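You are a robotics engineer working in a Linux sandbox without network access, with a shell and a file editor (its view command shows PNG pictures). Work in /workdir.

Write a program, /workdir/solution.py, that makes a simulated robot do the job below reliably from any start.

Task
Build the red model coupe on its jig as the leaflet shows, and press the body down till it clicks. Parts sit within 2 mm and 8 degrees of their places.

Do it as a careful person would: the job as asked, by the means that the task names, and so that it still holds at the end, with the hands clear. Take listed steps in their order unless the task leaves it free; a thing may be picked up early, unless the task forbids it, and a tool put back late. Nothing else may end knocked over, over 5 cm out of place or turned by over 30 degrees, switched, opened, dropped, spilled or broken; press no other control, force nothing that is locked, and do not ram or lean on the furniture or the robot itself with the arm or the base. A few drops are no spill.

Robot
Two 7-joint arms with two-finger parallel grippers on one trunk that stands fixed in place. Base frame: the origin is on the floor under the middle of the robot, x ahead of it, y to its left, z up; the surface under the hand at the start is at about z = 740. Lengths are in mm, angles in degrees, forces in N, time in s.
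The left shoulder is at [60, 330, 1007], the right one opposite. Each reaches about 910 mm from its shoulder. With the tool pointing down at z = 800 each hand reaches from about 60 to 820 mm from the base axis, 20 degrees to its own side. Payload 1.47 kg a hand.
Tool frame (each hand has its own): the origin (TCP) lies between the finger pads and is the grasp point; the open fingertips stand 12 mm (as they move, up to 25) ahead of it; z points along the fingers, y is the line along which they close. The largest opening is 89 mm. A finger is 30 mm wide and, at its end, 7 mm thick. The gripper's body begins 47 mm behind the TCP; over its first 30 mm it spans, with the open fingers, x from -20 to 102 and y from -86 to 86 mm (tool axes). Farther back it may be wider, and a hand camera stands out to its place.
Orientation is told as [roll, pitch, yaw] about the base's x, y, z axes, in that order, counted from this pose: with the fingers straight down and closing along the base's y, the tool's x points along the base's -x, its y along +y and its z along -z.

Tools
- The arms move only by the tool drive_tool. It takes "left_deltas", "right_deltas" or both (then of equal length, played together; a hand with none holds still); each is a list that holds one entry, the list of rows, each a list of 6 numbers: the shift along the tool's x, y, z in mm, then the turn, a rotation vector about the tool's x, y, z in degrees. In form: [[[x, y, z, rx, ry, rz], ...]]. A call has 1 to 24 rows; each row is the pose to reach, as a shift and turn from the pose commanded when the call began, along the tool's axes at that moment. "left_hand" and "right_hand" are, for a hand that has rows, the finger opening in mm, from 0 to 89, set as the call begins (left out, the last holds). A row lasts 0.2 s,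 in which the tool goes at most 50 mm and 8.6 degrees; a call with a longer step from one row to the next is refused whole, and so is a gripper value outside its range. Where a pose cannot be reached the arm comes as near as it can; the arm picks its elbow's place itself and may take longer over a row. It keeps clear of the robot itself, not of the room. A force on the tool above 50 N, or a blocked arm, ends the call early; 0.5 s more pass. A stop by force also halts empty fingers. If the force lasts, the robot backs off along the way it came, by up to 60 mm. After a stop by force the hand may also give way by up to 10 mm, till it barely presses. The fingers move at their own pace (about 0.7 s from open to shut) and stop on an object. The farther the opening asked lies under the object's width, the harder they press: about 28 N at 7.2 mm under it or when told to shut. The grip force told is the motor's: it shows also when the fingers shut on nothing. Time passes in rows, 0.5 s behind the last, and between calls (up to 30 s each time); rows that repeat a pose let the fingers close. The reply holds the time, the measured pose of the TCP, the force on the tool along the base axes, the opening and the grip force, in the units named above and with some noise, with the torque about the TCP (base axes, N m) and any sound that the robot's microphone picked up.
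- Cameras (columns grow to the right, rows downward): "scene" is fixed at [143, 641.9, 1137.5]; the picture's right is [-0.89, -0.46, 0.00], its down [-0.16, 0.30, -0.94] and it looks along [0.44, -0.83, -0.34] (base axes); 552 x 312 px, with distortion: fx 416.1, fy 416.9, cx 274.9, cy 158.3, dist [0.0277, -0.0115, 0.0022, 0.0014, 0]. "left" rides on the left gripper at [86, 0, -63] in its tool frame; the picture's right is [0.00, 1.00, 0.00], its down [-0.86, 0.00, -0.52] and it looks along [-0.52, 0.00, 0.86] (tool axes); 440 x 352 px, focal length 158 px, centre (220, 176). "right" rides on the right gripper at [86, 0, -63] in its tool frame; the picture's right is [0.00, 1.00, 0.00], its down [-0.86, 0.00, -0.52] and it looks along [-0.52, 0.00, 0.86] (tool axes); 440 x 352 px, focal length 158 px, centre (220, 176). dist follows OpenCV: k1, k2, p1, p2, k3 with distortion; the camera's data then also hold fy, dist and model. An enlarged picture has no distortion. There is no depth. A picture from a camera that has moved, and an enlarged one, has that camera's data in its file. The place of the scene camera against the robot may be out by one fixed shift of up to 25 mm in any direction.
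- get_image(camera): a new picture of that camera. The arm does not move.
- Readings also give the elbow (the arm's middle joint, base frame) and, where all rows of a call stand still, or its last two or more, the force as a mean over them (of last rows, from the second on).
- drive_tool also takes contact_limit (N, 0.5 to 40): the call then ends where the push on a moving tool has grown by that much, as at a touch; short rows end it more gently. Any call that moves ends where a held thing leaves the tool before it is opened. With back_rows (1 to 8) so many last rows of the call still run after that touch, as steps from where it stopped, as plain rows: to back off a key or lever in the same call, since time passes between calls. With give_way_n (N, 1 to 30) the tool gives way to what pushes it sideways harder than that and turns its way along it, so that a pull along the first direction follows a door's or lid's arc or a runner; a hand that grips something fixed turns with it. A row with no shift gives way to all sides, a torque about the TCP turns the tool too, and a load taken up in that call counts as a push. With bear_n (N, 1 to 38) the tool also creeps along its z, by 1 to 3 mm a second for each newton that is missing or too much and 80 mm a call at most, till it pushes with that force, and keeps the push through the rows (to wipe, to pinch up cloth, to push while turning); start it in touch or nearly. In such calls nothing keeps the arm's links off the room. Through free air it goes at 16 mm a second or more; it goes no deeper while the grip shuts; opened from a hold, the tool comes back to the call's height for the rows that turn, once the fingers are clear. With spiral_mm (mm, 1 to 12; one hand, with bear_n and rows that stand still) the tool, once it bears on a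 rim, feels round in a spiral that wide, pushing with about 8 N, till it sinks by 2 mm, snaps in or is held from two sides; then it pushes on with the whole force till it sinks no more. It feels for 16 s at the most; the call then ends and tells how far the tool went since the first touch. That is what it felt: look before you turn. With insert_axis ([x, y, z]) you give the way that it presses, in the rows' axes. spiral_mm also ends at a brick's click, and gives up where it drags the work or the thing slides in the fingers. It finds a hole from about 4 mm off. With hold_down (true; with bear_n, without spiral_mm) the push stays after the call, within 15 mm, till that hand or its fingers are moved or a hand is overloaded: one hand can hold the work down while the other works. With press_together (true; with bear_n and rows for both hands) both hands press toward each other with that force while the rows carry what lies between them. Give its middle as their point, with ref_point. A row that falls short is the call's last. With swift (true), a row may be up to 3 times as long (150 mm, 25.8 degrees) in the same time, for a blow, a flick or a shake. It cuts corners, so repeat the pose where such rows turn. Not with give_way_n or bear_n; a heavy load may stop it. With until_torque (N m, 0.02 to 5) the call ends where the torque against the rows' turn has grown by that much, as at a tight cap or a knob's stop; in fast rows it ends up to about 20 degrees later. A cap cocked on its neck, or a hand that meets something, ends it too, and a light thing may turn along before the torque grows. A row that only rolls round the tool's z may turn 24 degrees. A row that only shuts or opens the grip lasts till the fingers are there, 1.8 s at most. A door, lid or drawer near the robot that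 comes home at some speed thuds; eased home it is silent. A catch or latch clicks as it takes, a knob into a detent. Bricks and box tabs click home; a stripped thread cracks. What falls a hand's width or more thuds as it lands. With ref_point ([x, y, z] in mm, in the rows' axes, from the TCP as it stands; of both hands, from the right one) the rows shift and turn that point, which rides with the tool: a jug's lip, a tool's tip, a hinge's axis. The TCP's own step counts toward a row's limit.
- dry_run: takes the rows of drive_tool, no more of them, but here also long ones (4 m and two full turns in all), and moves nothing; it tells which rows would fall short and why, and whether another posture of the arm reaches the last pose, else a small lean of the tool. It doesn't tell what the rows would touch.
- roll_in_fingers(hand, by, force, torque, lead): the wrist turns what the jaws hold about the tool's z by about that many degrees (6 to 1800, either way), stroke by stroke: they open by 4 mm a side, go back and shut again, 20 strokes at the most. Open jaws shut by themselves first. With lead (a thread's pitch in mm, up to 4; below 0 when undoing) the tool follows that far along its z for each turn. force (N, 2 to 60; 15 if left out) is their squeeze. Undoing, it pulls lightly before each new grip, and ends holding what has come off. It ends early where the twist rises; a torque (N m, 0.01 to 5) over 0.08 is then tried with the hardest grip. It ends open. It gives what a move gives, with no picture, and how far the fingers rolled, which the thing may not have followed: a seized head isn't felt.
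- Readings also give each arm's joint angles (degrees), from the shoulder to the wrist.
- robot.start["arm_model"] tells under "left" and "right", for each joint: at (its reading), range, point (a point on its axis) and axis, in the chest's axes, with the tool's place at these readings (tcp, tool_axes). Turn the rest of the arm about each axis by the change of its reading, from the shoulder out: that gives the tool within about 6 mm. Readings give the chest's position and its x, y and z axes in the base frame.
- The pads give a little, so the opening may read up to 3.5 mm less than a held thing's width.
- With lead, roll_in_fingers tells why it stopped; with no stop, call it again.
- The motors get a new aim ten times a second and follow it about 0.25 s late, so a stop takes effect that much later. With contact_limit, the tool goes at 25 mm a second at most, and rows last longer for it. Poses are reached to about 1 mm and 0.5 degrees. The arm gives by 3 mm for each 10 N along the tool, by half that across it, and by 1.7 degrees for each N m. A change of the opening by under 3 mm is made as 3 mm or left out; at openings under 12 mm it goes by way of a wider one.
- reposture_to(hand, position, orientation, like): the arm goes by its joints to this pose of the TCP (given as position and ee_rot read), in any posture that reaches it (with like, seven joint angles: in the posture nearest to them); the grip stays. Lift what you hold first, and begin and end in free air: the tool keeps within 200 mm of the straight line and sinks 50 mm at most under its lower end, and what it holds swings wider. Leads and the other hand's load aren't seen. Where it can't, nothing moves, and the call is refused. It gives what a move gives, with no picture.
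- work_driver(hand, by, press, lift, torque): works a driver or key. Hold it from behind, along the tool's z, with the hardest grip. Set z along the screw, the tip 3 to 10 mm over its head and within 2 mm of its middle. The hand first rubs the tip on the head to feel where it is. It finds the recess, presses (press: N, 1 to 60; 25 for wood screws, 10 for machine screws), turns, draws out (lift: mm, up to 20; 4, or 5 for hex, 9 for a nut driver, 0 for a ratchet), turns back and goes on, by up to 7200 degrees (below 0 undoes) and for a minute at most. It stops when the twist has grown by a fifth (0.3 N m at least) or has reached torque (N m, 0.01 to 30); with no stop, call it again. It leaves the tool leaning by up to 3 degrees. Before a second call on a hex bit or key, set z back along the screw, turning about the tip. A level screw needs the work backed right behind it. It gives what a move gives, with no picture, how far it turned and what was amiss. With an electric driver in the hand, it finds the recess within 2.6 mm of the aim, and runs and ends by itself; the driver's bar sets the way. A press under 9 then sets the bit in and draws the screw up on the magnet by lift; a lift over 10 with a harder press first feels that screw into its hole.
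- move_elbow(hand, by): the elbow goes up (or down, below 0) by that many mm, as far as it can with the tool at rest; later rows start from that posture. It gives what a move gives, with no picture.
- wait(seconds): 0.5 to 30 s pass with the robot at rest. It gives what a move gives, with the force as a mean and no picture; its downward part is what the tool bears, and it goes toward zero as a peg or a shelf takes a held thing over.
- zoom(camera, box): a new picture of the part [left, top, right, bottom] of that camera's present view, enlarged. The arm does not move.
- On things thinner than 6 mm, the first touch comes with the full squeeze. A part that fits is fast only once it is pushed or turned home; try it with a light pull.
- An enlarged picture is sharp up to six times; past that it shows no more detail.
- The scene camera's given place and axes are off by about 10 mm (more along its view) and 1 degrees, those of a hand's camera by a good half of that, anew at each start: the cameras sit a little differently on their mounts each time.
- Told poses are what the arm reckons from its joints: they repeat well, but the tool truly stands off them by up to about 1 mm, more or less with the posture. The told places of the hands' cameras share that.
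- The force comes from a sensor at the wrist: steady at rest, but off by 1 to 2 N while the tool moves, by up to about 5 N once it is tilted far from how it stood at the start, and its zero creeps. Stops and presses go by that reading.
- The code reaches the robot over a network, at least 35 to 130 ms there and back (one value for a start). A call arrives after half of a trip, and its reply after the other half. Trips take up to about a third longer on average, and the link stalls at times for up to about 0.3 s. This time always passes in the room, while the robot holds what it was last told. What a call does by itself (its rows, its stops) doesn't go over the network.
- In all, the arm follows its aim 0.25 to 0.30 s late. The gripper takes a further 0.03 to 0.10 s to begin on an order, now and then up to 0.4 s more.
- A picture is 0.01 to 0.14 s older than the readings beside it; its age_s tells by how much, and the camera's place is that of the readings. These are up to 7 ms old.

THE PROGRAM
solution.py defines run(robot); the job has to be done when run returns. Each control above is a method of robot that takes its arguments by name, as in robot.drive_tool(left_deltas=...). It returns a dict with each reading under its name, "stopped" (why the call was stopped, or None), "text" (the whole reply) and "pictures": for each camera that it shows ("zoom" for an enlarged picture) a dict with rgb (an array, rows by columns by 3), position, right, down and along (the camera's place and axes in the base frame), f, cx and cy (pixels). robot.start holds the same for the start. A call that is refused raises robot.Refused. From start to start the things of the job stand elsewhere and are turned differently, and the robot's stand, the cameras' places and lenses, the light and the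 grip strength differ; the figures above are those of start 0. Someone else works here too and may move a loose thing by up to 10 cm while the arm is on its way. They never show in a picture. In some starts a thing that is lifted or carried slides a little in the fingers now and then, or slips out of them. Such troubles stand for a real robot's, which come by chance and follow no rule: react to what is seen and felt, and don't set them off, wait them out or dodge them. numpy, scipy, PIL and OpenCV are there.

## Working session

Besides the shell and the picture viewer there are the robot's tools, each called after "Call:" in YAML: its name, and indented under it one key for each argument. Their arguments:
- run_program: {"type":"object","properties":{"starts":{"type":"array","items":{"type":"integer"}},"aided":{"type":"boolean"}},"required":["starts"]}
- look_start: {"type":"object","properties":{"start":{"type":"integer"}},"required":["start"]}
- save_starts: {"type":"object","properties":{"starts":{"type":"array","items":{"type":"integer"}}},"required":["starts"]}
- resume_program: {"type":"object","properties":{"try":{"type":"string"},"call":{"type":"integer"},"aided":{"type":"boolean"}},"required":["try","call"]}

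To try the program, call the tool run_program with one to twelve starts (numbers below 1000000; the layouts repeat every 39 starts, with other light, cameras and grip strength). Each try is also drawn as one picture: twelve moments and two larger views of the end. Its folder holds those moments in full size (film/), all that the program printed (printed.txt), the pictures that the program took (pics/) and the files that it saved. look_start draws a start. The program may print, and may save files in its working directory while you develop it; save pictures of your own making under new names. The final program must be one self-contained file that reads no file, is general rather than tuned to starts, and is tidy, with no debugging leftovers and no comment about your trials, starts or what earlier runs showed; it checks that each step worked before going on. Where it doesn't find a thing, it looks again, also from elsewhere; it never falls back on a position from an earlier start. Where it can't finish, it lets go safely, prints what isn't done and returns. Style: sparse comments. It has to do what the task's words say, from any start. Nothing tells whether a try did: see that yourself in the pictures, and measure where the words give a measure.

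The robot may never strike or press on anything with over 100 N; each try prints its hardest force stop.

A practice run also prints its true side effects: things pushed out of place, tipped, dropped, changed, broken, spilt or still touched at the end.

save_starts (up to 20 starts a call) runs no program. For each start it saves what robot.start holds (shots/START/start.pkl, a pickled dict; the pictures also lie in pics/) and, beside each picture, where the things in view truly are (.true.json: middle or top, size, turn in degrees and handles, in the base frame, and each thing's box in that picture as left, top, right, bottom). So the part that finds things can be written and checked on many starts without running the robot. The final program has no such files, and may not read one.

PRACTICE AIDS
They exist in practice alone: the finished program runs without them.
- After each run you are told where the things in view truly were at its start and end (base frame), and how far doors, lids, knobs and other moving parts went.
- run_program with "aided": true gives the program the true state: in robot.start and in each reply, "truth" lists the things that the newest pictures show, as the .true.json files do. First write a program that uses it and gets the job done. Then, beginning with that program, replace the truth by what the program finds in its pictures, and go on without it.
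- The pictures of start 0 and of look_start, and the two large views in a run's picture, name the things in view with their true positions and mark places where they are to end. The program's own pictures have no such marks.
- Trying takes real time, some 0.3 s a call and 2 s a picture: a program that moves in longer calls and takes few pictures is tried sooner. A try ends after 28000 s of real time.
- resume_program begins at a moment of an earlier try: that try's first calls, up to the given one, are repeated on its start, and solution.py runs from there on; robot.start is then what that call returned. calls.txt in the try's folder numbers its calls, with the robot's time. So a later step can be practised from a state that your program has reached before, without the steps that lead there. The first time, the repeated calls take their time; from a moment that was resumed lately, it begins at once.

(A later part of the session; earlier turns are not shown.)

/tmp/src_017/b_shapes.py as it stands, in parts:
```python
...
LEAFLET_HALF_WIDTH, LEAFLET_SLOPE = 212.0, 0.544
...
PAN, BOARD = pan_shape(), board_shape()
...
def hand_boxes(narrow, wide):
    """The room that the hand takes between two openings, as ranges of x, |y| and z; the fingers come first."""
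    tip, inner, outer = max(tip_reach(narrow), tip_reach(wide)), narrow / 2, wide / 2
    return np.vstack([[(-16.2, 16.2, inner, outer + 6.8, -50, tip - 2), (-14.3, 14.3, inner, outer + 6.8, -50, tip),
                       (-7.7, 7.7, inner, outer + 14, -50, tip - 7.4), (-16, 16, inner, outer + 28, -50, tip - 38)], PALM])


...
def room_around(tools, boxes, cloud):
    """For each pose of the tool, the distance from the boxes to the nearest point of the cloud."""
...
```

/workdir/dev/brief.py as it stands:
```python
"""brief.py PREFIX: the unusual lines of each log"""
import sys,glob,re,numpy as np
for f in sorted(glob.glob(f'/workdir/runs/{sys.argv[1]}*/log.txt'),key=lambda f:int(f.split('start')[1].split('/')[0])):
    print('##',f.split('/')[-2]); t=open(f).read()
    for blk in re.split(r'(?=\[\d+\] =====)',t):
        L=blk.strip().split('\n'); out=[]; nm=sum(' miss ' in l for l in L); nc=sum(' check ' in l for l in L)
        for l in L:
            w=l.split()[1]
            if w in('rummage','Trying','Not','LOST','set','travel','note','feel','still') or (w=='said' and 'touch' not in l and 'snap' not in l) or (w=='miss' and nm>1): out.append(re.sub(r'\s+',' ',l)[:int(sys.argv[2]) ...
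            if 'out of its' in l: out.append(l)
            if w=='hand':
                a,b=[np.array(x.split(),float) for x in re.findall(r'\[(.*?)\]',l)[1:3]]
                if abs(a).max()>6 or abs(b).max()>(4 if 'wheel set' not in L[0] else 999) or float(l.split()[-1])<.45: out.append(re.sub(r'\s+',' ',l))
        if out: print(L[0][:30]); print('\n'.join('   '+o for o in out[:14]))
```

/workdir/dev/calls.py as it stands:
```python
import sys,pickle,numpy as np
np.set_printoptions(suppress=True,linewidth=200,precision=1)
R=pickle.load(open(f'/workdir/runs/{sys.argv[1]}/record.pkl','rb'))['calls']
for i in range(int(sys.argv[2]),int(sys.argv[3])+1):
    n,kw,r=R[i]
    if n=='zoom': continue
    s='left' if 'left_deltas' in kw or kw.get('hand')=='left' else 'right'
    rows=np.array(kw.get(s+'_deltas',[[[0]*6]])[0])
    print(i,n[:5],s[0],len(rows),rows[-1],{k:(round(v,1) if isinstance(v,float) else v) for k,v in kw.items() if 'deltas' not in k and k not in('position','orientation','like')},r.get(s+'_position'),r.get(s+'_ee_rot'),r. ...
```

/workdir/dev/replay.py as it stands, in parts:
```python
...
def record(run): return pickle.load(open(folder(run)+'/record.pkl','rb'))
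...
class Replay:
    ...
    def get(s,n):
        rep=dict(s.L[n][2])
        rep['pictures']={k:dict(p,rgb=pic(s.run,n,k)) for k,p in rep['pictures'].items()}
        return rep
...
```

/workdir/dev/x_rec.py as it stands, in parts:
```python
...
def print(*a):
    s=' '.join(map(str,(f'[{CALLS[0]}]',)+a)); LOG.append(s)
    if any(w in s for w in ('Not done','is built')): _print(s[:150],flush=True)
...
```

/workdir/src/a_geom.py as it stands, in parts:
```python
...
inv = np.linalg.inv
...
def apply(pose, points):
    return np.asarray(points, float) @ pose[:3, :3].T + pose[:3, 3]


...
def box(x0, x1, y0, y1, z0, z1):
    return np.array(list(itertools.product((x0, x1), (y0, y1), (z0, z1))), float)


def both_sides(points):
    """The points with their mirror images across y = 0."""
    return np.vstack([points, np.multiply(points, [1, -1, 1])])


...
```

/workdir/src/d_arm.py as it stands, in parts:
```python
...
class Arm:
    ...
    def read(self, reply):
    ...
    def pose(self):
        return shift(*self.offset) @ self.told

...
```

Call:
run_program:
  starts: [41,42,43,134,92,173]

```text
start 41: the program ran to its end; ended at 1546 s after 828 calls; force stops 0; side effects: none; picture: runs/029_start41/film.png
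truly, at the start (base frame, mm): wheel set middle [536.0, 109.0, 759.0], turned 98.0 degrees; wheel set middle [655.0, 4.0, 763.0], turned 71.0 degrees; engine block middle [688.0, 147.0, 760.0], turned 12.0 degrees; intake plenum middle [804.0, 93.0, 754.0], turned -113.0 degrees; intake plenum middle [825.0, -176.0, 745.0], turned 90.0 degrees; rear silencer middle [556.0, -151.0, 756.0], turned -58.0 degrees; spare wheel middle [589.0, -61.0, 754.0], turned 94.0 degrees; cockpit tub middle [780.0, -435.0, 760.0], turned 95.0 degrees; tan bucket seat middle [534.0, -221.0, 766.0], turned -31.0 degrees; tan bucket seat middle [622.0, -301.0, 766.0], turned -79.0 degrees; cockpit dashboard middle [540.0, -370.0, 757.0], turned -58.0 degrees; rear wing middle [666.0, -444.0, 753.0], turned 48.0 degrees; coupe body middle [742.0, -145.0, 770.0], turned -90.0 degrees; black floor pan middle [630.0, -145.0, 769.0], turned -90.0 degrees; coupe project board middle [670.0, -145.0, 753.0], turned -90.0 degrees
truly, at the end (base frame, mm): wheel set middle [630.0, -200.0, 772.0], turned 90.0 degrees; wheel set middle [629.0, -93.0, 772.0], turned 90.0 degrees; engine block middle [629.0, -90.0, 778.0], turned -90.0 degrees; intake plenum middle [619.0, -91.0, 787.0], turned -91.0 degrees; intake plenum middle [639.0, -91.0, 787.0], turned 89.0 degrees; rear silencer middle [629.0, -62.0, 774.0], turned -90.0 degrees; spare wheel middle [629.0, -219.0, 772.0], turned -116.0 degrees; cockpit tub middle [630.0, -147.0, 778.0], turned -90.0 degrees; tan bucket seat middle [613.0, -135.0, 786.0], turned -90.0 degrees; tan bucket seat middle [645.0, -136.0, 786.0], turned -90.0 degrees; cockpit dashboard middle [629.0, -169.0, 785.0], turned -90.0 degrees; rear wing middle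 [631.0, -64.0, 804.0], turned -91.0 degrees; coupe body middle [630.0, -146.0, 786.0], turned -91.0 degrees; folded blue t-shirt middle [604.0, 552.0, 771.0], turned -89.0 degrees; folded blue t-shirt middle [613.0, 557.0, 750.0], turned -91.0 degrees
[827] The coupe is built and its body has clicked home.

start 42: the program ran to its end; ended at 1341 s after 743 calls; force stops 0; side effects: none; picture: runs/029_start42/film.png
truly, at the start (base frame, mm): wheel set middle [629.0, 330.0, 753.0], turned 61.0 degrees; wheel set middle [474.0, 18.0, 759.0], turned 116.0 degrees; engine block middle [734.0, 238.0, 750.0], turned -13.0 degrees; intake plenum middle [670.0, 79.0, 754.0], turned 149.0 degrees; intake plenum middle [687.0, 37.0, 754.0], turned -161.0 degrees; rear silencer middle [621.0, 29.0, 756.0], turned 51.0 degrees; spare wheel middle [705.0, -323.0, 754.0], turned 10.0 degrees; cockpit tub middle [721.0, -408.0, 757.0], turned -28.0 degrees; tan bucket seat middle [498.0, -285.0, 766.0], turned -107.0 degrees; tan bucket seat middle [485.0, -71.0, 766.0], turned 94.0 degrees; cockpit dashboard middle [542.0, -415.0, 753.0], turned -9.0 degrees; rear wing middle [620.0, -360.0, 756.0], turned 171.0 degrees; coupe body middle [692.0, -95.0, 770.0], turned -90.0 degrees; black floor pan middle [580.0, -95.0, 769.0], turned -90.0 degrees; coupe project board middle [620.0, -95.0, 753.0], turned -90.0 degrees
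truly, at the end (base frame, mm): wheel set middle [580.0, -43.0, 772.0], turned 90.0 degrees; wheel set middle [579.0, -150.0, 772.0], turned 90.0 degrees; engine block middle [579.0, -41.0, 778.0], turned -90.0 degrees; intake plenum middle [589.0, -41.0, 787.0], turned 90.0 degrees; intake plenum middle [569.0, -42.0, 787.0], turned -90.0 degrees; rear silencer middle [580.0, -12.0, 774.0], turned -90.0 degrees; spare wheel middle [579.0, -169.0, 772.0], turned -140.0 degrees; cockpit tub middle [580.0, -97.0, 778.0], turned -90.0 degrees; tan bucket seat middle [564.0, -86.0, 786.0], turned -91.0 degrees; tan bucket seat middle [595.0, -86.0, 786.0], turned -90.0 degrees; cockpit dashboard middle [580.0, -120.0, 785.0], turned -91.0 degrees; rear wing middle [580.0, -14.0, 804.0], turned -90.0 degrees; coupe body middle [580.0, -96.0, 786.0], turned -90.0 degrees; folded blue t-shirt middle [554.0, 602.0, 771.0], turned -89.0 degrees; folded blue t-shirt middle [563.0, 607.0, 750.0], turned -91.0 degrees
[742] The coupe is built and its body has clicked home.

start 43: the program ran to its end; ended at 1483 s after 707 calls; force stops 0; side effects: none; picture: runs/029_start43/film.png
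truly, at the start (base frame, mm): wheel set middle [527.0, 205.0, 759.0], turned 168.0 degrees; wheel set middle [749.0, 218.0, 759.0], turned -32.0 degrees; engine block middle [625.0, 119.0, 760.0], turned -166.0 degrees; intake plenum middle [666.0, 222.0, 744.0], turned -82.0 degrees; intake plenum middle [769.0, -49.0, 745.0], turned -90.0 degrees; rear silencer middle [610.0, 220.0, 751.0], turned -5.0 degrees; spare wheel middle [720.0, -351.0, 754.0], turned 7.0 degrees; cockpit tub middle [657.0, -419.0, 755.0], turned 95.0 degrees; tan bucket seat middle [537.0, -232.0, 766.0], turned 19.0 degrees; tan bucket seat middle [509.0, -181.0, 766.0], turned -89.0 degrees; cockpit dashboard middle [532.0, -401.0, 747.0], turned 92.0 degrees; rear wing middle [456.0, -403.0, 746.0], turned -15.0 degrees; coupe body middle [692.0, -95.0, 770.0], turned -90.0 degrees; black floor pan middle [580.0, -95.0, 769.0], turned -90.0 degrees; coupe project board middle [620.0, -95.0, 753.0], turned -90.0 degrees
truly, at the end (base frame, mm): wheel set middle [579.0, -150.0, 772.0], turned 90.0 degrees; wheel set middle [580.0, -43.0, 772.0], turned -90.0 degrees; engine block middle [579.0, -40.0, 778.0], turned -90.0 degrees; intake plenum middle [589.0, -41.0, 787.0], turned -90.0 degrees; rear silencer middle [580.0, -12.0, 774.0], turned -90.0 degrees; spare wheel middle [580.0, -169.0, 772.0], turned 7.0 degrees; cockpit tub middle [580.0, -97.0, 778.0], turned -90.0 degrees; tan bucket seat middle [595.0, -85.0, 786.0], turned -90.0 degrees; tan bucket seat middle [564.0, -85.0, 786.0], turned -90.0 degrees; cockpit dashboard middle [579.0, -119.0, 785.0], turned -91.0 degrees; rear wing middle [580.0, -13.0, 804.0], turned -90.0 degrees; coupe body middle [580.0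, -95.0, 786.0], turned -90.0 degrees; folded blue t-shirt middle [554.0, 602.0, 771.0], turned -89.0 degrees; folded blue t-shirt middle [563.0, 607.0, 750.0], turned -91.0 degrees
[706] The coupe is built and its body has clicked home.

start 134: the program ran to its end; ended at 1561 s after 748 calls; force stops 0; side effects: none; picture: runs/029_start134/film.png
truly, at the start (base frame, mm): wheel set middle [626.0, 205.0, 759.0], turned 172.0 degrees; wheel set middle [537.0, -68.0, 758.0], turned -40.0 degrees; engine block middle [687.0, 42.0, 760.0], turned -56.0 degrees; intake plenum middle [589.0, 24.0, 754.0], turned -85.0 degrees; intake plenum middle [824.0, 51.0, 745.0], turned 80.0 degrees; rear silencer middle [517.0, -209.0, 746.0], turned 173.0 degrees; spare wheel middle [570.0, -214.0, 754.0], turned 12.0 degrees; cockpit tub middle [775.0, -385.0, 760.0], turned 121.0 degrees; tan bucket seat middle [708.0, -238.0, 766.0], turned -127.0 degrees; tan bucket seat middle [510.0, 9.0, 756.0], turned 157.0 degrees; cockpit dashboard middle [610.0, -376.0, 757.0], turned 43.0 degrees; rear wing middle [681.0, -404.0, 752.0], turned -141.0 degrees; coupe body middle [742.0, -95.0, 770.0], turned -90.0 degrees; black floor pan middle [630.0, -95.0, 769.0], turned -90.0 degrees; coupe project board middle [670.0, -95.0, 753.0], turned -90.0 degrees
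truly, at the end (base frame, mm): wheel set middle [629.0, -150.0, 772.0], turned 90.0 degrees; wheel set middle [630.0, -43.0, 772.0], turned -90.0 degrees; engine block middle [629.0, -41.0, 778.0], turned -90.0 degrees; intake plenum middle [619.0, -41.0, 787.0], turned -90.0 degrees; intake plenum middle [639.0, -41.0, 787.0], turned 90.0 degrees; rear silencer middle [630.0, -12.0, 774.0], turned -90.0 degrees; spare wheel middle [629.0, -169.0, 772.0], turned -139.0 degrees; cockpit tub middle [629.0, -96.0, 778.0], turned -90.0 degrees; tan bucket seat middle [613.0, -85.0, 786.0], turned -91.0 degrees; tan bucket seat middle [645.0, -85.0, 786.0], turned -90.0 degrees; cockpit dashboard middle [630.0, -119.0, 785.0], turned -90.0 degrees; rear wing middle [630.0, -13.0, 804.0], turned -90.0 degrees; coupe body middle [630.0, -95.0, 786.0], turned -90.0 degrees; folded blue t-shirt middle [604.0, 602.0, 771.0], turned -89.0 degrees; folded blue t-shirt middle [613.0, 607.0, 750.0], turned -91.0 degrees
[747] The coupe is built and its body has clicked home.

start 92: the program ran to its end; ended at 1472 s after 784 calls; force stops 0; side effects: none; picture: runs/029_start92/film.png
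truly, at the start (base frame, mm): wheel set middle [486.0, 289.0, 753.0], turned -63.0 degrees; wheel set middle [651.0, 286.0, 753.0], turned -89.0 degrees; engine block middle [630.0, 154.0, 760.0], turned 31.0 degrees; intake plenum middle [596.0, 75.0, 754.0], turned 148.0 degrees; intake plenum middle [744.0, 77.0, 754.0], turned -72.0 degrees; rear silencer middle [783.0, 212.0, 746.0], turned 135.0 degrees; spare wheel middle [481.0, -63.0, 754.0], turned 124.0 degrees; cockpit tub middle [631.0, -268.0, 760.0], turned 47.0 degrees; tan bucket seat middle [777.0, -307.0, 756.0], turned 127.0 degrees; tan bucket seat middle [619.0, -352.0, 756.0], turned -84.0 degrees; cockpit dashboard middle [520.0, -292.0, 757.0], turned -155.0 degrees; rear wing middle [475.0, -221.0, 753.0], turned 62.0 degrees; coupe body middle [692.0, -45.0, 770.0], turned -90.0 degrees; black floor pan middle [580.0, -45.0, 769.0], turned -90.0 degrees; coupe project board middle [620.0, -45.0, 753.0], turned -90.0 degrees
truly, at the end (base frame, mm): wheel set middle [580.0, -100.0, 772.0], turned -70.0 degrees; wheel set middle [579.0, 8.0, 772.0], turned -90.0 degrees; engine block middle [579.0, 10.0, 778.0], turned -90.0 degrees; intake plenum middle [569.0, 9.0, 787.0], turned -90.0 degrees; intake plenum middle [589.0, 9.0, 787.0], turned -90.0 degrees; rear silencer middle [579.0, 38.0, 774.0], turned -91.0 degrees; spare wheel middle [580.0, -118.0, 772.0], turned 125.0 degrees; cockpit tub middle [580.0, -47.0, 778.0], turned -90.0 degrees; tan bucket seat middle [563.0, -35.0, 786.0], turned -90.0 degrees; tan bucket seat middle [595.0, -35.0, 786.0], turned -90.0 degrees; cockpit dashboard middle [579.0, -69.0, 785.0], turned -90.0 degrees; rear wing middle [579.0, 37.0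, 804.0], turned -89.0 degrees; coupe body middle [580.0, -45.0, 786.0], turned -89.0 degrees; folded blue t-shirt middle [554.0, 652.0, 771.0], turned -89.0 degrees; folded blue t-shirt middle [563.0, 657.0, 750.0], turned -91.0 degrees
[783] The coupe is built and its body has clicked home.

start 173: the program ran to its end; ended at 1608 s after 755 calls; force stops 0; side effects: none; picture: runs/029_start173/film.png
truly, at the start (base frame, mm): wheel set middle [626.0, 205.0, 759.0], turned 172.0 degrees; wheel set middle [537.0, -68.0, 758.0], turned -40.0 degrees; engine block middle [687.0, 42.0, 760.0], turned -56.0 degrees; intake plenum middle [589.0, 24.0, 754.0], turned -85.0 degrees; intake plenum middle [824.0, 51.0, 745.0], turned 80.0 degrees; rear silencer middle [517.0, -209.0, 746.0], turned 173.0 degrees; spare wheel middle [570.0, -214.0, 754.0], turned 12.0 degrees; cockpit tub middle [775.0, -385.0, 760.0], turned 121.0 degrees; tan bucket seat middle [708.0, -238.0, 766.0], turned -127.0 degrees; tan bucket seat middle [510.0, 9.0, 756.0], turned 157.0 degrees; cockpit dashboard middle [610.0, -376.0, 757.0], turned 43.0 degrees; rear wing middle [681.0, -404.0, 752.0], turned -141.0 degrees; coupe body middle [742.0, -95.0, 770.0], turned -90.0 degrees; black floor pan middle [630.0, -95.0, 769.0], turned -90.0 degrees; coupe project board middle [670.0, -95.0, 753.0], turned -90.0 degrees
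truly, at the end (base frame, mm): wheel set middle [630.0, -150.0, 772.0], turned 90.0 degrees; wheel set middle [629.0, -43.0, 772.0], turned -90.0 degrees; engine block middle [629.0, -41.0, 778.0], turned -89.0 degrees; intake plenum middle [619.0, -42.0, 787.0], turned -90.0 degrees; intake plenum middle [639.0, -42.0, 787.0], turned 91.0 degrees; rear silencer middle [630.0, -12.0, 774.0], turned -90.0 degrees; spare wheel middle [630.0, -169.0, 772.0], turned 87.0 degrees; cockpit tub middle [630.0, -97.0, 778.0], turned -90.0 degrees; tan bucket seat middle [614.0, -86.0, 786.0], turned -90.0 degrees; tan bucket seat middle [645.0, -86.0, 786.0], turned -90.0 degrees; cockpit dashboard middle [629.0, -120.0, 785.0], turned -90.0 degrees; rear wing middle [630.0, -14.0, 804.0], turned -90.0 degrees; coupe body middle [630.0, -96.0, 786.0], turned -90.0 degrees; folded blue t-shirt middle [604.0, 602.0, 771.0], turned -89.0 degrees; folded blue t-shirt middle [613.0, 607.0, 750.0], turned -91.0 degrees
[754] The coupe is built and its body has clicked home.
```

```bash
cd /workdir && python3 dev/brief.py 029 150; grep -h "check plenu" runs/029_start43/log.txt; grep -h "check wheel" runs/029_start92/log.txt
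```

```text
## 029_start41
[197] ===== plenum
   [215] set down 13.3 [451. 7. 739.] 20.0
[221] ===== plenum
   [239] Trying again: the plenum has moved.
[239] ===== plenum
   [334] set down 7.5 [451. 7. 739.] 55.0
[378] ===== plenum
   [400] hand [-1.6 0. 0.8] [ 0.2 -6.4 0.1] 0.81
   [400] miss 2.7 [ 0.1 -0.9 -1.3 -6.6 0.1 -0.1] [ 0. -1.4 -0.4]
   [409] hand [-1.7 -0.2 1. ] [-0. -5.4 -0.1] 0.79
   [409] miss 3.5 [ 0. -1.8 -1.5 -5.7 0.1 -0. ] [ 0.1 -1.2 0.1]
[560] ===== seat
   [585] hand [ 0.4 0. -0.9] [ 0.3 6.7 -0.1] 0.62
   [585] miss 0.0 [ 0.3 -0.5 0.7 0.2 -6.7 0.1] [0.4 0.8 1.8]
   [609] miss 0.2 [-0.2 -0.6 2.4 -0.2 1.3 -0.2] [-1.2 1.3 4.9]
   [618] miss 0.1 [ 1.4 0.2 1.5 -0.1 -1.3 0.3] [-0.3 1.7 3.6]
## 029_start42
[250] ===== silencer
   [261] Trying again: the silencer has moved.
[261] ===== silencer
   [289] rummage [646. 22. 780.] [655. 12. 791.] -94 0.17
   [289] rummage [ 574. -184. 780.] [ 575. -182. 762.] -71 0.16
   [289] rummage [606. -2. 780.] [600. -10. 785.] -59 0.17
   [289] rummage [590. -4. 780.] [585. -14. 770.] -65 0.19
   [289] rummage [644. -16. 780.] [652. -22. 772.] -32 0.27
   [289] rummage [598. -18. 780.] [590. -30. 793.] -20 0.31
   [289] rummage [628. -24. 780.] [618. -34. 795.] -98 0.17
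   [289] rummage [612. -26. 780.] [613. -36. 783.] -23 0.3
   [289] rummage [574. -4. 780.] [572. -8. 768.] -72 0.18
   [289] rummage [582. -18. 780.] [584. -18. 783.] -54 0.24
   [289] rummage [652. -30. 780.] [649. -35. 774.] -5 0.34
   [289] rummage [636. -38. 780.] [643. -42. 768.] 2 0.35
   [289] rummage [590. -32. 780.] [589. -40. 792.] -1 0.35
   [289] rummage [620. -40. 780.] [612. -50. 782.] -25 0.3
[473] ===== seat
   [492] hand [ 0.9 -0.2 -0.2] [ 0.4 5.2 -0.3] 0.64
   [497] feel sank 1.5 [-0.2 -0.5] [ 0.5 -0.2 0.7]
## 029_start43
[216] ===== plenum
   [232] set down 13.4 [401. -4. 740.] 5.0
[238] ===== plenum
   [254] set down 7.6 [401. -4. 740.] 55.0
[398] ===== seat
   [421] feel sank 2.8 [-0.2 -0.5] [-0.5 0. 1.8]
[465] ===== dashboard
   [482] said ['stopped in row 9 (right hand): the held thing left the tool; the commanded pose is now the measured one'] [0.4 0.3 0.2]
   [482] Trying again: the right arm was stopped on its way.
   [482] LOST dashboard [247. -43. 53.]
[485] ===== dashboard
   [501] set down 7.1 [401. -4. 740.] 15.0
## 029_start92
[33] ===== wheel set
   [118] feel held 1.6 [0.2 1.8] [ 2.3 -4.7 -0.9]
[128] ===== wheel set
   [138] Trying again: the wheel set has moved.
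[360] ===== silencer
   [377] set down 6.1 [400. 1. 740.] 45.0
## 029_start134
[194] ===== plenum
   [208] Trying again: the fingers did not get down to the plenum.
[208] ===== plenum
   [226] Trying again: the fingers did not get down to the plenum.
[226] ===== plenum
   [241] set down 13.6 [405. -4. 739.] 20.0
[247] ===== plenum
   [268] set down 7.7 [405. -4. 739.] 55.0
## 029_start173
[186] ===== plenum
   [199] Trying again: the fingers did not get down to the plenum.
[199] ===== plenum
   [216] Trying again: the fingers did not get down to the plenum.
[216] ===== plenum
   [235] set down 13.6 [405. -4. 739.] 20.0
[242] ===== plenum
   [266] set down 6.6 [405. -4. 739.] 10.0
[492] ===== seat
   [516] hand [ 0.4 0.5 -0.9] [-1.5 6.5 -0.3] 0.69
   [516] miss 0.0 [ 0.4 -0.3 0.9 -1.3 -6.6 0.5] [ 1.1 -0.4 -0.2]
   [540] miss 0.1 [ 0.1 -0.6 2.1 -0. 1.3 0.4] [-0.7 -0.3 2.9]
   [550] miss 0.0 [0.9 0. 0.3 0.2 0.3 0.1] [0.4 0.2 1.5]
[216] check plenu [ 0.5 -0.1 -0.3 -1.  -0.4  0.1] 0.71 base [0.1 0.  0.4]
[293] check plenu [ 0.5 -0.2 -0.2  0.1 -0.2 -0.7] 0.78 base [0.  0.2 0.5]
[572] check plenu [-0.1 -0.3 -0.3 -1.1 -0.4 -0.2] 0.7 base [-0.1  0.1 -0.3]
[577] check plenu [-0.  -0.3 -0.7 -0.5 -0.8 -0.9] 0.76 base [-0.  -0.1  0.1]
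[128] check wheel [-0.3 -0.1 -0.  -0.1 -0.  -0. ] 0.68 base [-0.1  0.6 -0.3]
[258] check wheel [-0.2 -0.1 -0.2  0.2  0.   0.3] 0.67 base [ 0.2 -0.1 -0. ]
[616] check wheel [-0.9 -0.4 -0.1  0.   0.  -0. ] 0.66 base [ 0.1  0.4 -0.2]
[625] check wheel [-0.1 -0.2 -0.6  0.   0.   0.1] 0.58 base [-0.3 -0.  -0.5]
```

View /workdir/runs/029_start92/film.png

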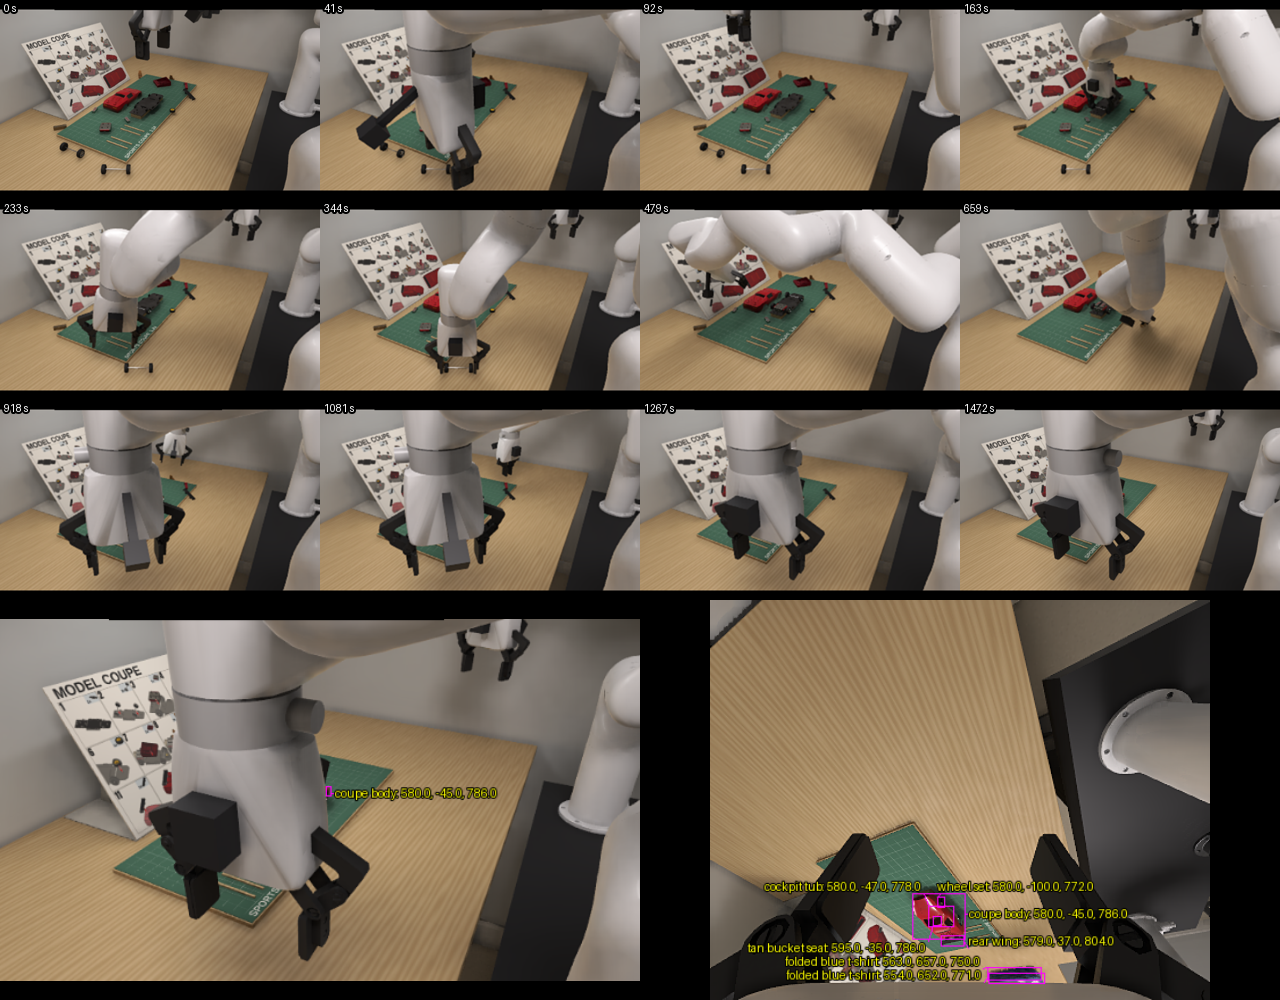

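```bash
cd /workdir && dev/lg 029_start134 194 242 170; python3 dev/calls.py 029_start134 203 208 | cut -c1-220; cd dev; RAW=1 S=1.3 C=3 python3 notes.py 029_start134,029_start173 pre plenum 190-237
```

```text
[194] check engin [ 0. -0.1 -0.3 0.5 0.4 -0.2] 0.67 base [-0.3 -0.1 0.5]
[194] ===== plenum
[203] examine plenum [64 64 64 63 63] 0.5 [824. 51.4 744.7] 89
[203] rivals [-26. -26. -52. -63.]
[203] pick left cost 17.4 w30 lean 31 spare 0.0 True
[205] pre [-0.1 -0.2 0. ] 0.74
[207] said ['stopped in row 11 (left hand): touch'] [ 0.3 -0.4 -0.1]
[208] Trying again: the fingers did not get down to the plenum.
[208] ===== plenum
[220] examine plenum [125 125 125 19 19] 0.61 [823.3 51.4 745.7] 89
[220] rivals [ -5. -24. -35. -44.]
[220] pick left cost 20.0 w30 lean 31 spare 0.0 True
[223] pre [ 0.6 -0.4 -0. ] 0.74
[225] said ['stopped in row 12 (left hand): touch'] [ 0.2 -0.4 -0.2]
[226] Trying again: the fingers did not get down to the plenum.
[226] ===== plenum
[235] examine plenum [85 85 85 85 85] 0.55 [823.4 51.3 744.8] 92
[235] rivals [-45. -54. -56. -82.]
[235] pick left cost 16.7 w30 lean 44 spare 2.4000000000000004 True
[237] pre [ 0.4 -0.3 0. ] 0.74
[240] grip 30.4 30.1 [-1.2 -0.3 0.1] [0. 0. 2.]
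[241] set down 13.6 [405. -4. 739.] 20.0
204 drive l 10 [  38.4 -148.    61.6    7.7   15.6  -18.3] {'left_hand': 36.1} [809.3, 53.6, 797.2] [-0.1, 30.7, 169.8] [0.4, -0.4, -0.2] 35.6 0.0 None 
206 drive l 6 [-0.1  0.2 12.  -0.   0.   0. ] {'contact_limit': 4.0} [815.2, 52.2, 786.7] [-0.1, 30.7, 169.8] [0.5, -0.4, -0.2] 35.6 0.2 None 
207 drive l 14 [ 0. -0. 16. -0.  0.  0.] {'contact_limit': 4.0} [821.4, 51.4, 777.2] [-0.2, 30.7, 169.8] [0.3, -0.4, -0.1] 35.6 0.0 stopped in row 11 (left hand): the force on the tool changed by as much as was asked; th
208 drive l 6 [ -0.    0.  -23.6  -0.    0.    0. ] {} [808.8, 53.3, 797.3] [-0.1, 30.7, 169.8] [0.4, -0.3, -0.1] 35.6 0.0 None 
6
```

View /workdir/dev/v.png

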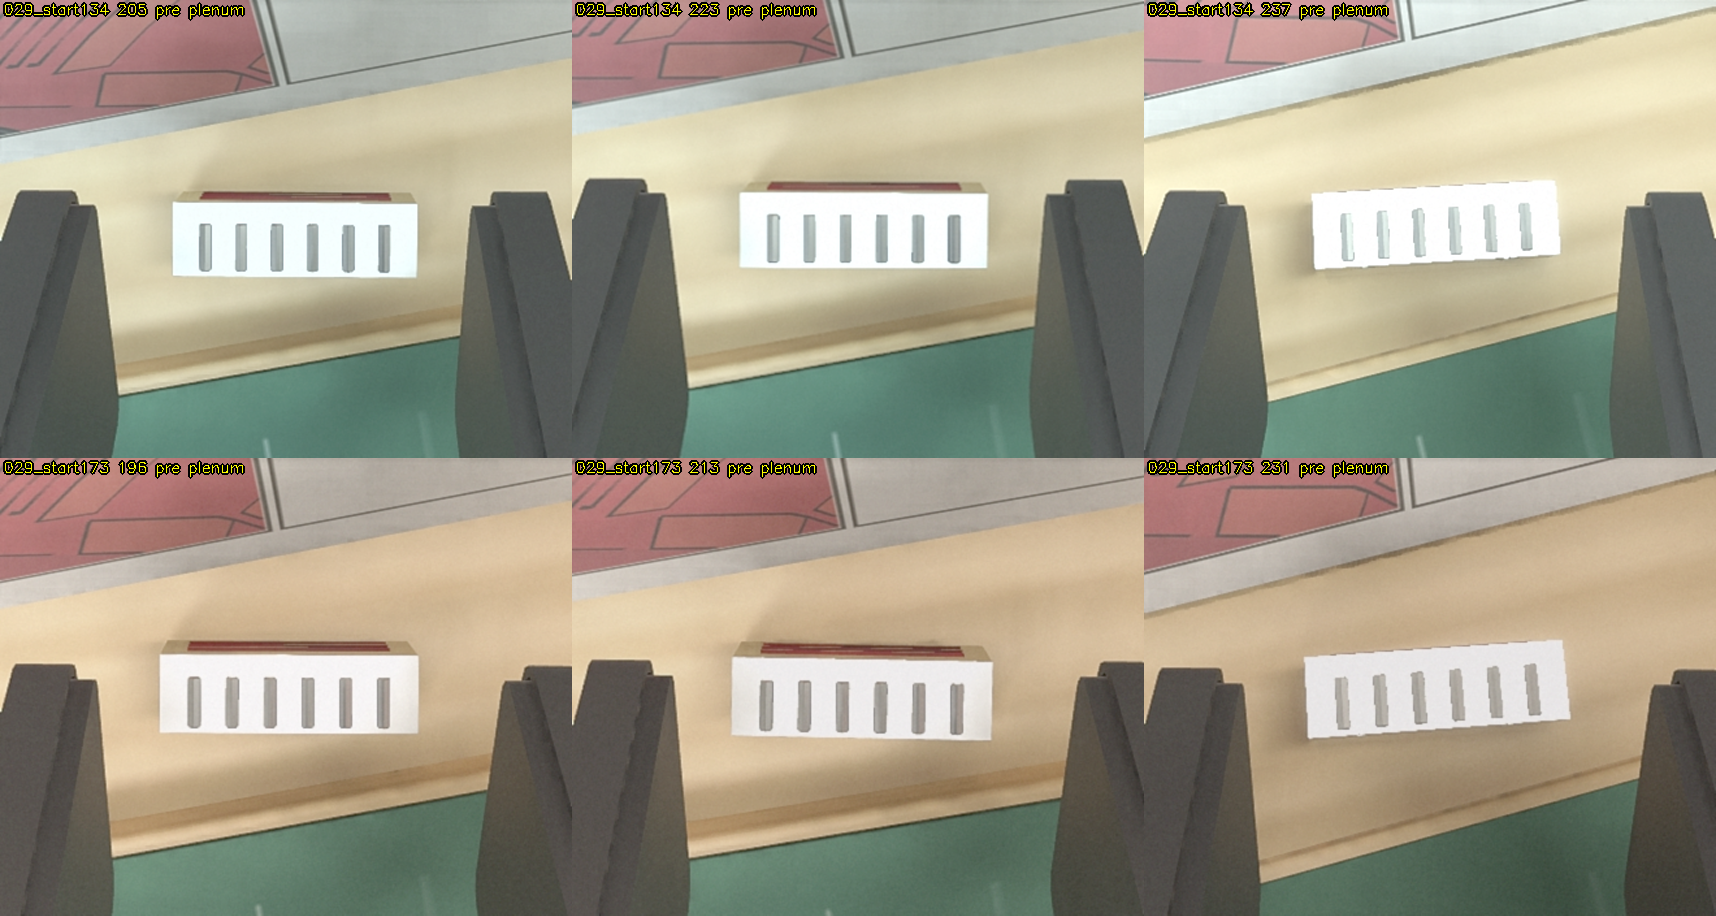

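```bash
cd /workdir && cat src/h_plan.py; grep -n "def hand_boxes" -B12 -A40 src/b_shapes.py
```

```text
from g_find import *  #DEV

# ---------------------------------------------------------------- choosing grips

PICK_GAP, RELEASE_GAP = 6.0, 3.0  # how much wider than the part the fingers stand
REGRIP_COST = 4.0
LEANS = np.array([turn(x=roll) @ turn(y=pitch) @ DOWN for roll in (0, -11, 11, -22, 22) for pitch in range(-55, 56, 5)])
WOBBLES = np.array([turn(x, y) for x, y in ((0, 0), (10, 0), (-10, 0), (0, 10), (0, -10))])

Pick = namedtuple("Pick", "arm grip held width square")  # grip: the tool in the part's frame; held: the part in the tool's


def tightness(room, least=0.6):
    return np.where(room > least, 0.3 * np.maximum(3.3 - room, 0) ** 2, np.inf)


def pose_costs(table, arms, part, tools, widths, gap, easy_lean):
    """By arm, the costs of the tool's poses; these are given by symmetry and grip."""
    strain = np.array([arm.strain(tools) + 0.2 * arm.strain(shift(z=40) @ tools) - arm.sign * tools[..., 1, 3] / 1000 for arm in arms])
    room = np.zeros(tools.shape[:2])
    for i, width in itertools.product(range(len(tools)), set(widths)):
        some = (lean_of(tools[i]) < 66) & (strain[:, i].min(0) < np.inf) & (widths == width)
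        if some.any():
            room[i, some] = table.room(tools[i, some], width - 2, min(width + gap, WIDEST), part)
    return strain + tightness(room) + (lean_of(tools) / easy_lean) ** 2


def hand_height(tools, width):
    """How far the hand stands over z = 0 in each of these poses."""
    corners = hand_corners(width - 2, min(width + PICK_GAP, WIDEST))
    return (tools[..., 2, :3] @ corners.T + tools[..., 2, 3:] - 8 * (corners[:, 2] < -40)).min(-1)


def taking_costs(tools, widths):
    """The costs of taking a part off a bare table with the tool in these poses."""
    room = np.zeros(len(tools))
    for width in set(widths):
        room[widths == width] = hand_height(tools[widths == width], width)
    return tightness(room, 1.0) + np.where(lean_of(tools) < 62, (lean_of(tools) / 45) ** 2, np.inf)


def leaving_costs(kind, grips, widths, stance_costs):
    """By grip and lean, the cost of leaving a part on a bare table and of going on from the stance that it settles in."""
    turns, which = np.unique(grips[:, :3, :3].round(4), axis=0, return_inverse=True)
    which = which.ravel()
    ups = np.einsum("tij,lwj->tlwi", turns, (WOBBLES @ LEANS[:, None])[..., 2, :3])
    faces, ups = kind.settled(ups), ups[:, :, 0]
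    lowest = (ups @ kind.shape.corners.T).min(-1)
    tipping = ups @ kind.centre - lowest - kind.face_heights[faces[..., 0]]
    by_turn = (lean_of(LEANS) / 45) ** 2 + tipping / 2.5 + stance_costs[kind.stance_of_face[faces]].mean(-1)
    gap = lowest[which] - np.einsum("gli,gi->gl", ups[which], grips[:, :3, 3]) + 1
    for width in set(widths):
        gap[widths == width] -= hand_height(LEANS, width)
    return np.where(gap < 12, by_turn[which] + np.maximum(gap, 0) / 2.5, np.inf)


def pinches(part):
    """Grips, with widths and costs, on whatever stands out from a part that lies awkwardly."""
    cloud, found = apply(part.pose, part.shape.cloud), []
    for yaw, pitch, roll in itertools.product(range(0, 180, 10), (0, -25, 25), (0, -15, 15)):
        frame = tool_pose(apply(part.pose, part.kind.centre), yaw, pitch) @ turn(x=roll)
        points = apply(inv(frame), cloud)
        for side, depth in itertools.product((0, -7, 7, -14, 14, -21, 21, -30, 30), (3, 4.5, 6, 9, 13)):
            between = points[abs(points[:, 0] - side) < 14]
            if len(between):
                tip = between[:, 2].min() + depth
                between = between[between[:, 2] < tip - 0.7]
                ends = between[:, 1].min(), between[:, 1].max()
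                one, other = (between[abs(between[:, 1] - end) < 0.8][:, ::2] for end in ends)
                overlap = np.minimum(one.max(0), other.max(0)) - np.maximum(one.min(0), other.min(0))
                width, skew = np.ceil(ends[1] - ends[0]), norm(np.minimum(overlap, 0))
                if 2 < width < 82 and skew < 0.25 * width and max(one[:, 1].min(), other[:, 1].min()) < tip - 2.2:
                    cost = 8 * skew / width + 8 / np.sqrt(np.prod(np.maximum(overlap, 0) + 1)) + 0.05 * abs(one[:, 0].mean())
                    found += [(inv(part.pose) @ frame @ shift(side, np.mean(ends), tip - tip_reach(width)) @ turn(z=flip), width, cost)
                              for flip in (0, 180)]
    return part.kind.unhindered(*map(np.array, zip(*found)), 0)


class Plan:
    """What it costs to get a part to its place from each grip, be it by setting it down and taking it anew."""

    def __init__(self, table, arms, part, goal):
        self.table, self.arms, self.part, self.goal = table, arms, part, goal
        kind = part.kind
        grips, widths, own = kind.grips
        self.direct = pose_costs(table, arms, part, (goal @ kind.symmetries)[:, None] @ grips, widths, RELEASE_GAP, 18).min(1)
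        rests = np.array([kind.lying(stance, np.zeros(3)) for stance in kind.stances])
        taking = np.min([[taking_costs(rest @ symmetry @ grips, widths) for rest in rests] for symmetry in kind.symmetries], axis=0) + own
        taking[1:] += (rests[1:, 2] @ np.r_[kind.centre, 1])[:, None] / 8  # a tall stance is shaky
        self.via_table = np.full(len(grips), np.inf)
        for _ in range(4):
            self.stance_costs = np.minimum((taking + np.minimum(self.direct.min(0), self.via_table)).min(1), 40)
            self.via_table = leaving_costs(kind, grips, widths, self.stance_costs).min(1) + REGRIP_COST

    def choices(self):
        """Sets of grips, the squarest first: the grips by symmetry, how they end up holding, widths, costs, spare opening."""
        kind = self.part.kind
        grips, widths, own = kind.grips
        grips, own = kind.symmetries[:, None] @ grips, own + np.minimum(self.direct, self.via_table)[:, None]
        for rolls in ([0], [-6, 6], [-12, 12], [-20, 20]):
            rolled = np.vstack([grips @ shift(z=15) @ turn(x=roll) @ shift(z=-15) for roll in rolls])
            yield rolled, np.vstack([grips] * len(rolls)), widths, own, 0.4 * rolls[-1], True
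        grips, widths, own = pinches(self.part)
        yield grips[None], grips[None], widths, own + leaving_costs(kind, grips, widths, self.stance_costs).min(1) / 8, 0, False

    def picks(self):
        """Ways to take the part as it lies, best first; a grip that failed twice is not tried again."""
        part = self.part
        for grips, holding, widths, own, spare, square in self.choices():
            tools = part.pose @ grips
            costs = pose_costs(self.table, self.arms, part, tools, widths, PICK_GAP + spare, 45) + own
            failures = sum((abs(tools - tool)[..., :3, :] < (0.2, 0.2, 0.2, 6)).all((-1, -2)) for tool in part.failed_grips)
            costs += np.where(failures > 1, np.inf, 3 * failures)
            while costs.min() < np.inf:
                hand, *best = np.unravel_index(costs.argmin(), costs.shape)
                best = tuple(best)
                print(f"  pick {self.arms[hand].side} cost {costs.min():.1f} w{widths[best[1]]:.0f} lean {lean_of(tools[best]):.0f} spare {spare} {square}")  #DEV
                yield Pick(self.arms[hand], grips[best], inv(holding[best]), widths[best[1]], square)
                costs[hand][abs(tools - tools[best])[..., :3, :3].max((-1, -2)) < 0.2] = np.inf

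    def fitting(self, arm, held, width):
        """The cost of fitting the part as it is held, and the tool's pose for it."""
        tools = self.goal @ self.part.kind.symmetries @ inv(held)
        room = self.table.room(tools, width - 2, width + RELEASE_GAP, self.part)
        costs = arm.strain(tools) + tightness(room + 0.4, 0.45) + (lean_of(tools) / 18) ** 2
        costs += abs(arm.wrist_turn(tools) - arm.wrist_turn(arm.pose)) / 300
        return costs.min(), tools[costs.argmin()]

    def setting_down(self, arm, held, width, spot):
        """The cost of setting the part down at a free spot and going on from there, and the tool's pose for it."""
        leaving = leaving_costs(self.part.kind, inv(held)[None], np.array([width]), self.stance_costs)
        corners = [apply(lean @ held, self.part.shape.corners) for lean in LEANS]
        tools = np.array([shift(*-np.r_[points.mean(0)[:2], min(points[:, 2].min(), hand_height(lean, width) - 1)]) @ lean
                          for points, lean in zip(corners, LEANS)])
        tools = np.array([shift(*spot) @ turn(z=yaw) @ tools for yaw in range(0, 360, 20)])
        costs = np.minimum(leaving, 60 + lean_of(LEANS)) + REGRIP_COST + arm.strain(tools)
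        costs += abs(tools[..., 0, 2]) + abs(arm.wrist_turn(tools) - arm.wrist_turn(arm.pose)) / 600
        return costs.min(), tools.reshape(-1, 4, 4)[costs.argmin()]
162-                 (20, 90, 0, 8, -135, -75), (70, 112, 0, 17, -100, -50)], float)
163-
164-
165-def tip_reach(opening):
166-    """How far the fingertips stand ahead of the TCP; the fingers swing on links."""
167-    return np.sqrt(55.0 ** 2 - (opening / 2 - 9.0) ** 2) - 30.05
168-
169-
170-def finger_poses(tool, opening):
171-    return [tool @ turn(z=way) @ shift(0, opening / 2, tip_reach(opening)) for way in (0, 180)]
172-
173-
174:def hand_boxes(narrow, wide):
175-    """The room that the hand takes between two openings, as ranges of x, |y| and z; the fingers come first."""
176-    tip, inner, outer = max(tip_reach(narrow), tip_reach(wide)), narrow / 2, wide / 2
177-    return np.vstack([[(-16.2, 16.2, inner, outer + 6.8, -50, tip - 2), (-14.3, 14.3, inner, outer + 6.8, -50, tip),
178-                       (-7.7, 7.7, inner, outer + 14, -50, tip - 7.4), (-16, 16, inner, outer + 28, -50, tip - 38)], PALM])
179-
180-
181-def hand_corners(narrow, wide):
182-    return both_sides(np.vstack([box(*ranges) for ranges in hand_boxes(narrow, wide)]))
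183-
184-
185-def room_around(tools, boxes, cloud):
186-    """For each pose of the tool, the distance from the boxes to the nearest point of the cloud."""
187-    room = np.full(len(tools), 99.0)
188-    for first in range(0, len(tools) * (len(cloud) > 0), 32):
189-        some = tools[first:first + 32]
190-        x, y, z = (np.float32(some[:, :3, i] @ cloud.T - (some[:, :3, i] * some[:, :3, 3]).sum(1)[:, None]) for i in range(3))
191-        y = abs(y)
192-        for x0, x1, y0, y1, z0, z1 in boxes.tolist():
193-            squares = (x - x.clip(x0, x1)) ** 2 + (y - y.clip(y0, y1)) ** 2 + (z - z.clip(z0, z1)) ** 2
194-            room[first:first + 32] = np.minimum(room[first:first + 32], np.sqrt(squares.min(1)))
195-    return room
```

```bash
cd /workdir/dev && grep -n "LEAFLET" ../src/b_shapes.py | cut -c1-200; sed -n 156,163p ../src/b_shapes.py; cat > t33.py <<'E'
from notes import *
from k_build import *
for run,calls in (('029_start134',(207,225,239)),('029_start173',(198,215,233)),('029_start41',(212,213))):
    R=record(run); n=R['notes'][0]; r=Replay(run); a=Arm(r,'left')
    for c in calls:
        rep=R['calls'][c][2]
        side='left' if 'left_deltas' in R['calls'][c][1] else 'right'; a=Arm(r,side); a.offset=n['arms'][side=='left'][1]
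        a.read(rep); o=[]
        for b in hand_boxes(a.opening,a.opening):
            P=apply(a.pose,both_sides(box(*b))); x,y,z=apply(inv(n['leaflet']),P).T
            o.append((round(-(x-z*LEAFLET_SLOPE).max()),round(room_around(a.pose[None],b[None],apply(n['jig'],BOARD.cloud))[0])))
        print(run,c,rep[side+'_contact_force'],rep[side+'_ft_torque'],R['calls'][c-1][2].get(side+'_ft_torque'),o,np.round(a.joints))
print(n['leaflet'][:3,3]); print(record('029_start134')['calls'][207][2]['stopped'])
E
python3 t33.py; ls ../runs/029_start134/film; grep -E "^(207|225) " ../runs/029_start134/calls.txt;  grep -E "^(198|215) " ../runs/029_start173/calls.txt
```

```text
9:LEAFLET_HALF_WIDTH, LEAFLET_SLOPE = 212.0, 0.544
142:LEAFLET = Shape([(across([(0, 0), (270 * LEAFLET_SLOPE, 270), (160, 0)], -LEAFLET_HALF_WIDTH, LEAFLET_HALF_WIDTH), "any")], step=3.0)
143:LEAFLET_FOOT = Shape([(across([(0, 0.5), (2.5, 5), (3, 0)], -210.5, 210.5), "steel")]

FINGER = Shape([(plate(16.2, 3, 1.9, 6.8, -28, -0.3), "black"), (plate(14.9, 2.4, 0, 2, -28, -0.9), "black"),
                (plate(7.7, 5, 6.6, 14, -28, -7.4), "black"), (box(-16.3, 16.3, -0.05, 6.9, -39, -27), None),
                (box(-7.8, 7.8, 6, 14.1, -39, -27), None), (box(-16, 16, 3, 19, -60, -38), None),
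                (box(-16, 16, -15, 50, -120, -58), None)], step=1.0)
PALM = np.array([(-21, 24, 0, 86, -95, -46), (-42, 42, 0, 55, -280, -80), (-62, -30, 0, 25, -135, -85),
                 (20, 90, 0, 8, -135, -75), (70, 112, 0, 17, -100, -50)], float)

029_start134 207 [0.3, -0.4, -0.1] [0.06, 0.02, 0.04] [0.05, 0.03, 0.02] [(4, 5), (3, 7), (13, 13), (35, 32), (54, 57), (83, 75), (134, 69), (60, 99), (22, 99)] [ 27.  68. -11.  55.   5.  28.  12.]
029_start134 225 [0.2, -0.4, -0.2] [0.06, -0.01, 0.04] [0.04, -0.01, 0.03] [(2, 6), (1, 8), (10, 13), (32, 30), (51, 55), (80, 74), (131, 68), (57, 99), (19, 99)] [26. 69. -9. 54.  4. 28. 12.]
029_start134 239 [0.3, 0.0, -0.4] [0.01, -0.03, 0.0] [0.01, 0.0, 0.0] [(5, 2), (4, 4), (12, 10), (36, 19), (55, 36), (94, 49), (133, 41), (86, 91), (50, 99)] [23. 64. -3. 72.  9.  1.  2.]
029_start173 198 [-0.8, 0.0, 0.3] [0.02, -0.07, 0.02] [-0.02, 0.01, 0.0] [(7, 5), (6, 7), (15, 13), (38, 32), (58, 57), (86, 75), (137, 69), (64, 99), (25, 99)] [25. 68. -8. 56.  0. 27. 14.]
029_start173 215 [-1.2, 0.3, 0.9] [-0.01, -0.1, 0.01] [-0.07, -0.06, -0.02] [(5, 5), (5, 6), (14, 12), (37, 30), (57, 54), (85, 73), (136, 68), (61, 99), (23, 99)] [25. 68. -7. 54. -3. 28. 16.]
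029_start173 233 [-0.5, 1.0, 0.2] [-0.06, -0.03, -0.05] [-0.06, -0.05, -0.04] [(9, 1), (7, 3), (15, 9), (41, 18), (60, 34), (100, 45), (136, 36), (95, 89), (59, 99)] [22. 64. -3. 74.  3. -3.  6.]
029_start41 212 [0.8, 0.6, -0.8] [-0.08, 0.05, -0.05] None [(32, 9), (31, 8), (42, 18), (66, 40), (92, 65), (114, 85), (163, 79), (82, 99), (44, 99)] [15. 56. -4. 74. -9. 21. 21.]
029_start41 213 [0.8, 0.5, -0.9] [-0.06, 0.05, -0.05] [-0.08, 0.05, -0.05] [(16, 5), (15, 7), (26, 14), (50, 26), (76, 51), (99, 71), (147, 65), (66, 97), (28, 99)] [14. 60. -3. 70. -9. 21. 20.]
[ 852.98547748 -137.29521765  739.27797648]
stopped in row 11 (left hand): the force on the tool changed by as much as was asked; the commanded pose now lies on the row's line, as far along as the tool got
00_0s.png
01_41s.png
02_83s.png
03_168s.png
04_241s.png
05_343s.png
06_528s.png
07_735s.png
08_1020s.png
09_1196s.png
10_1401s.png
11_1561s.png
207 406.4 s drive_tool
225 474.3 s drive_tool
198 402.6 s drive_tool
215 470.8 s drive_tool
```

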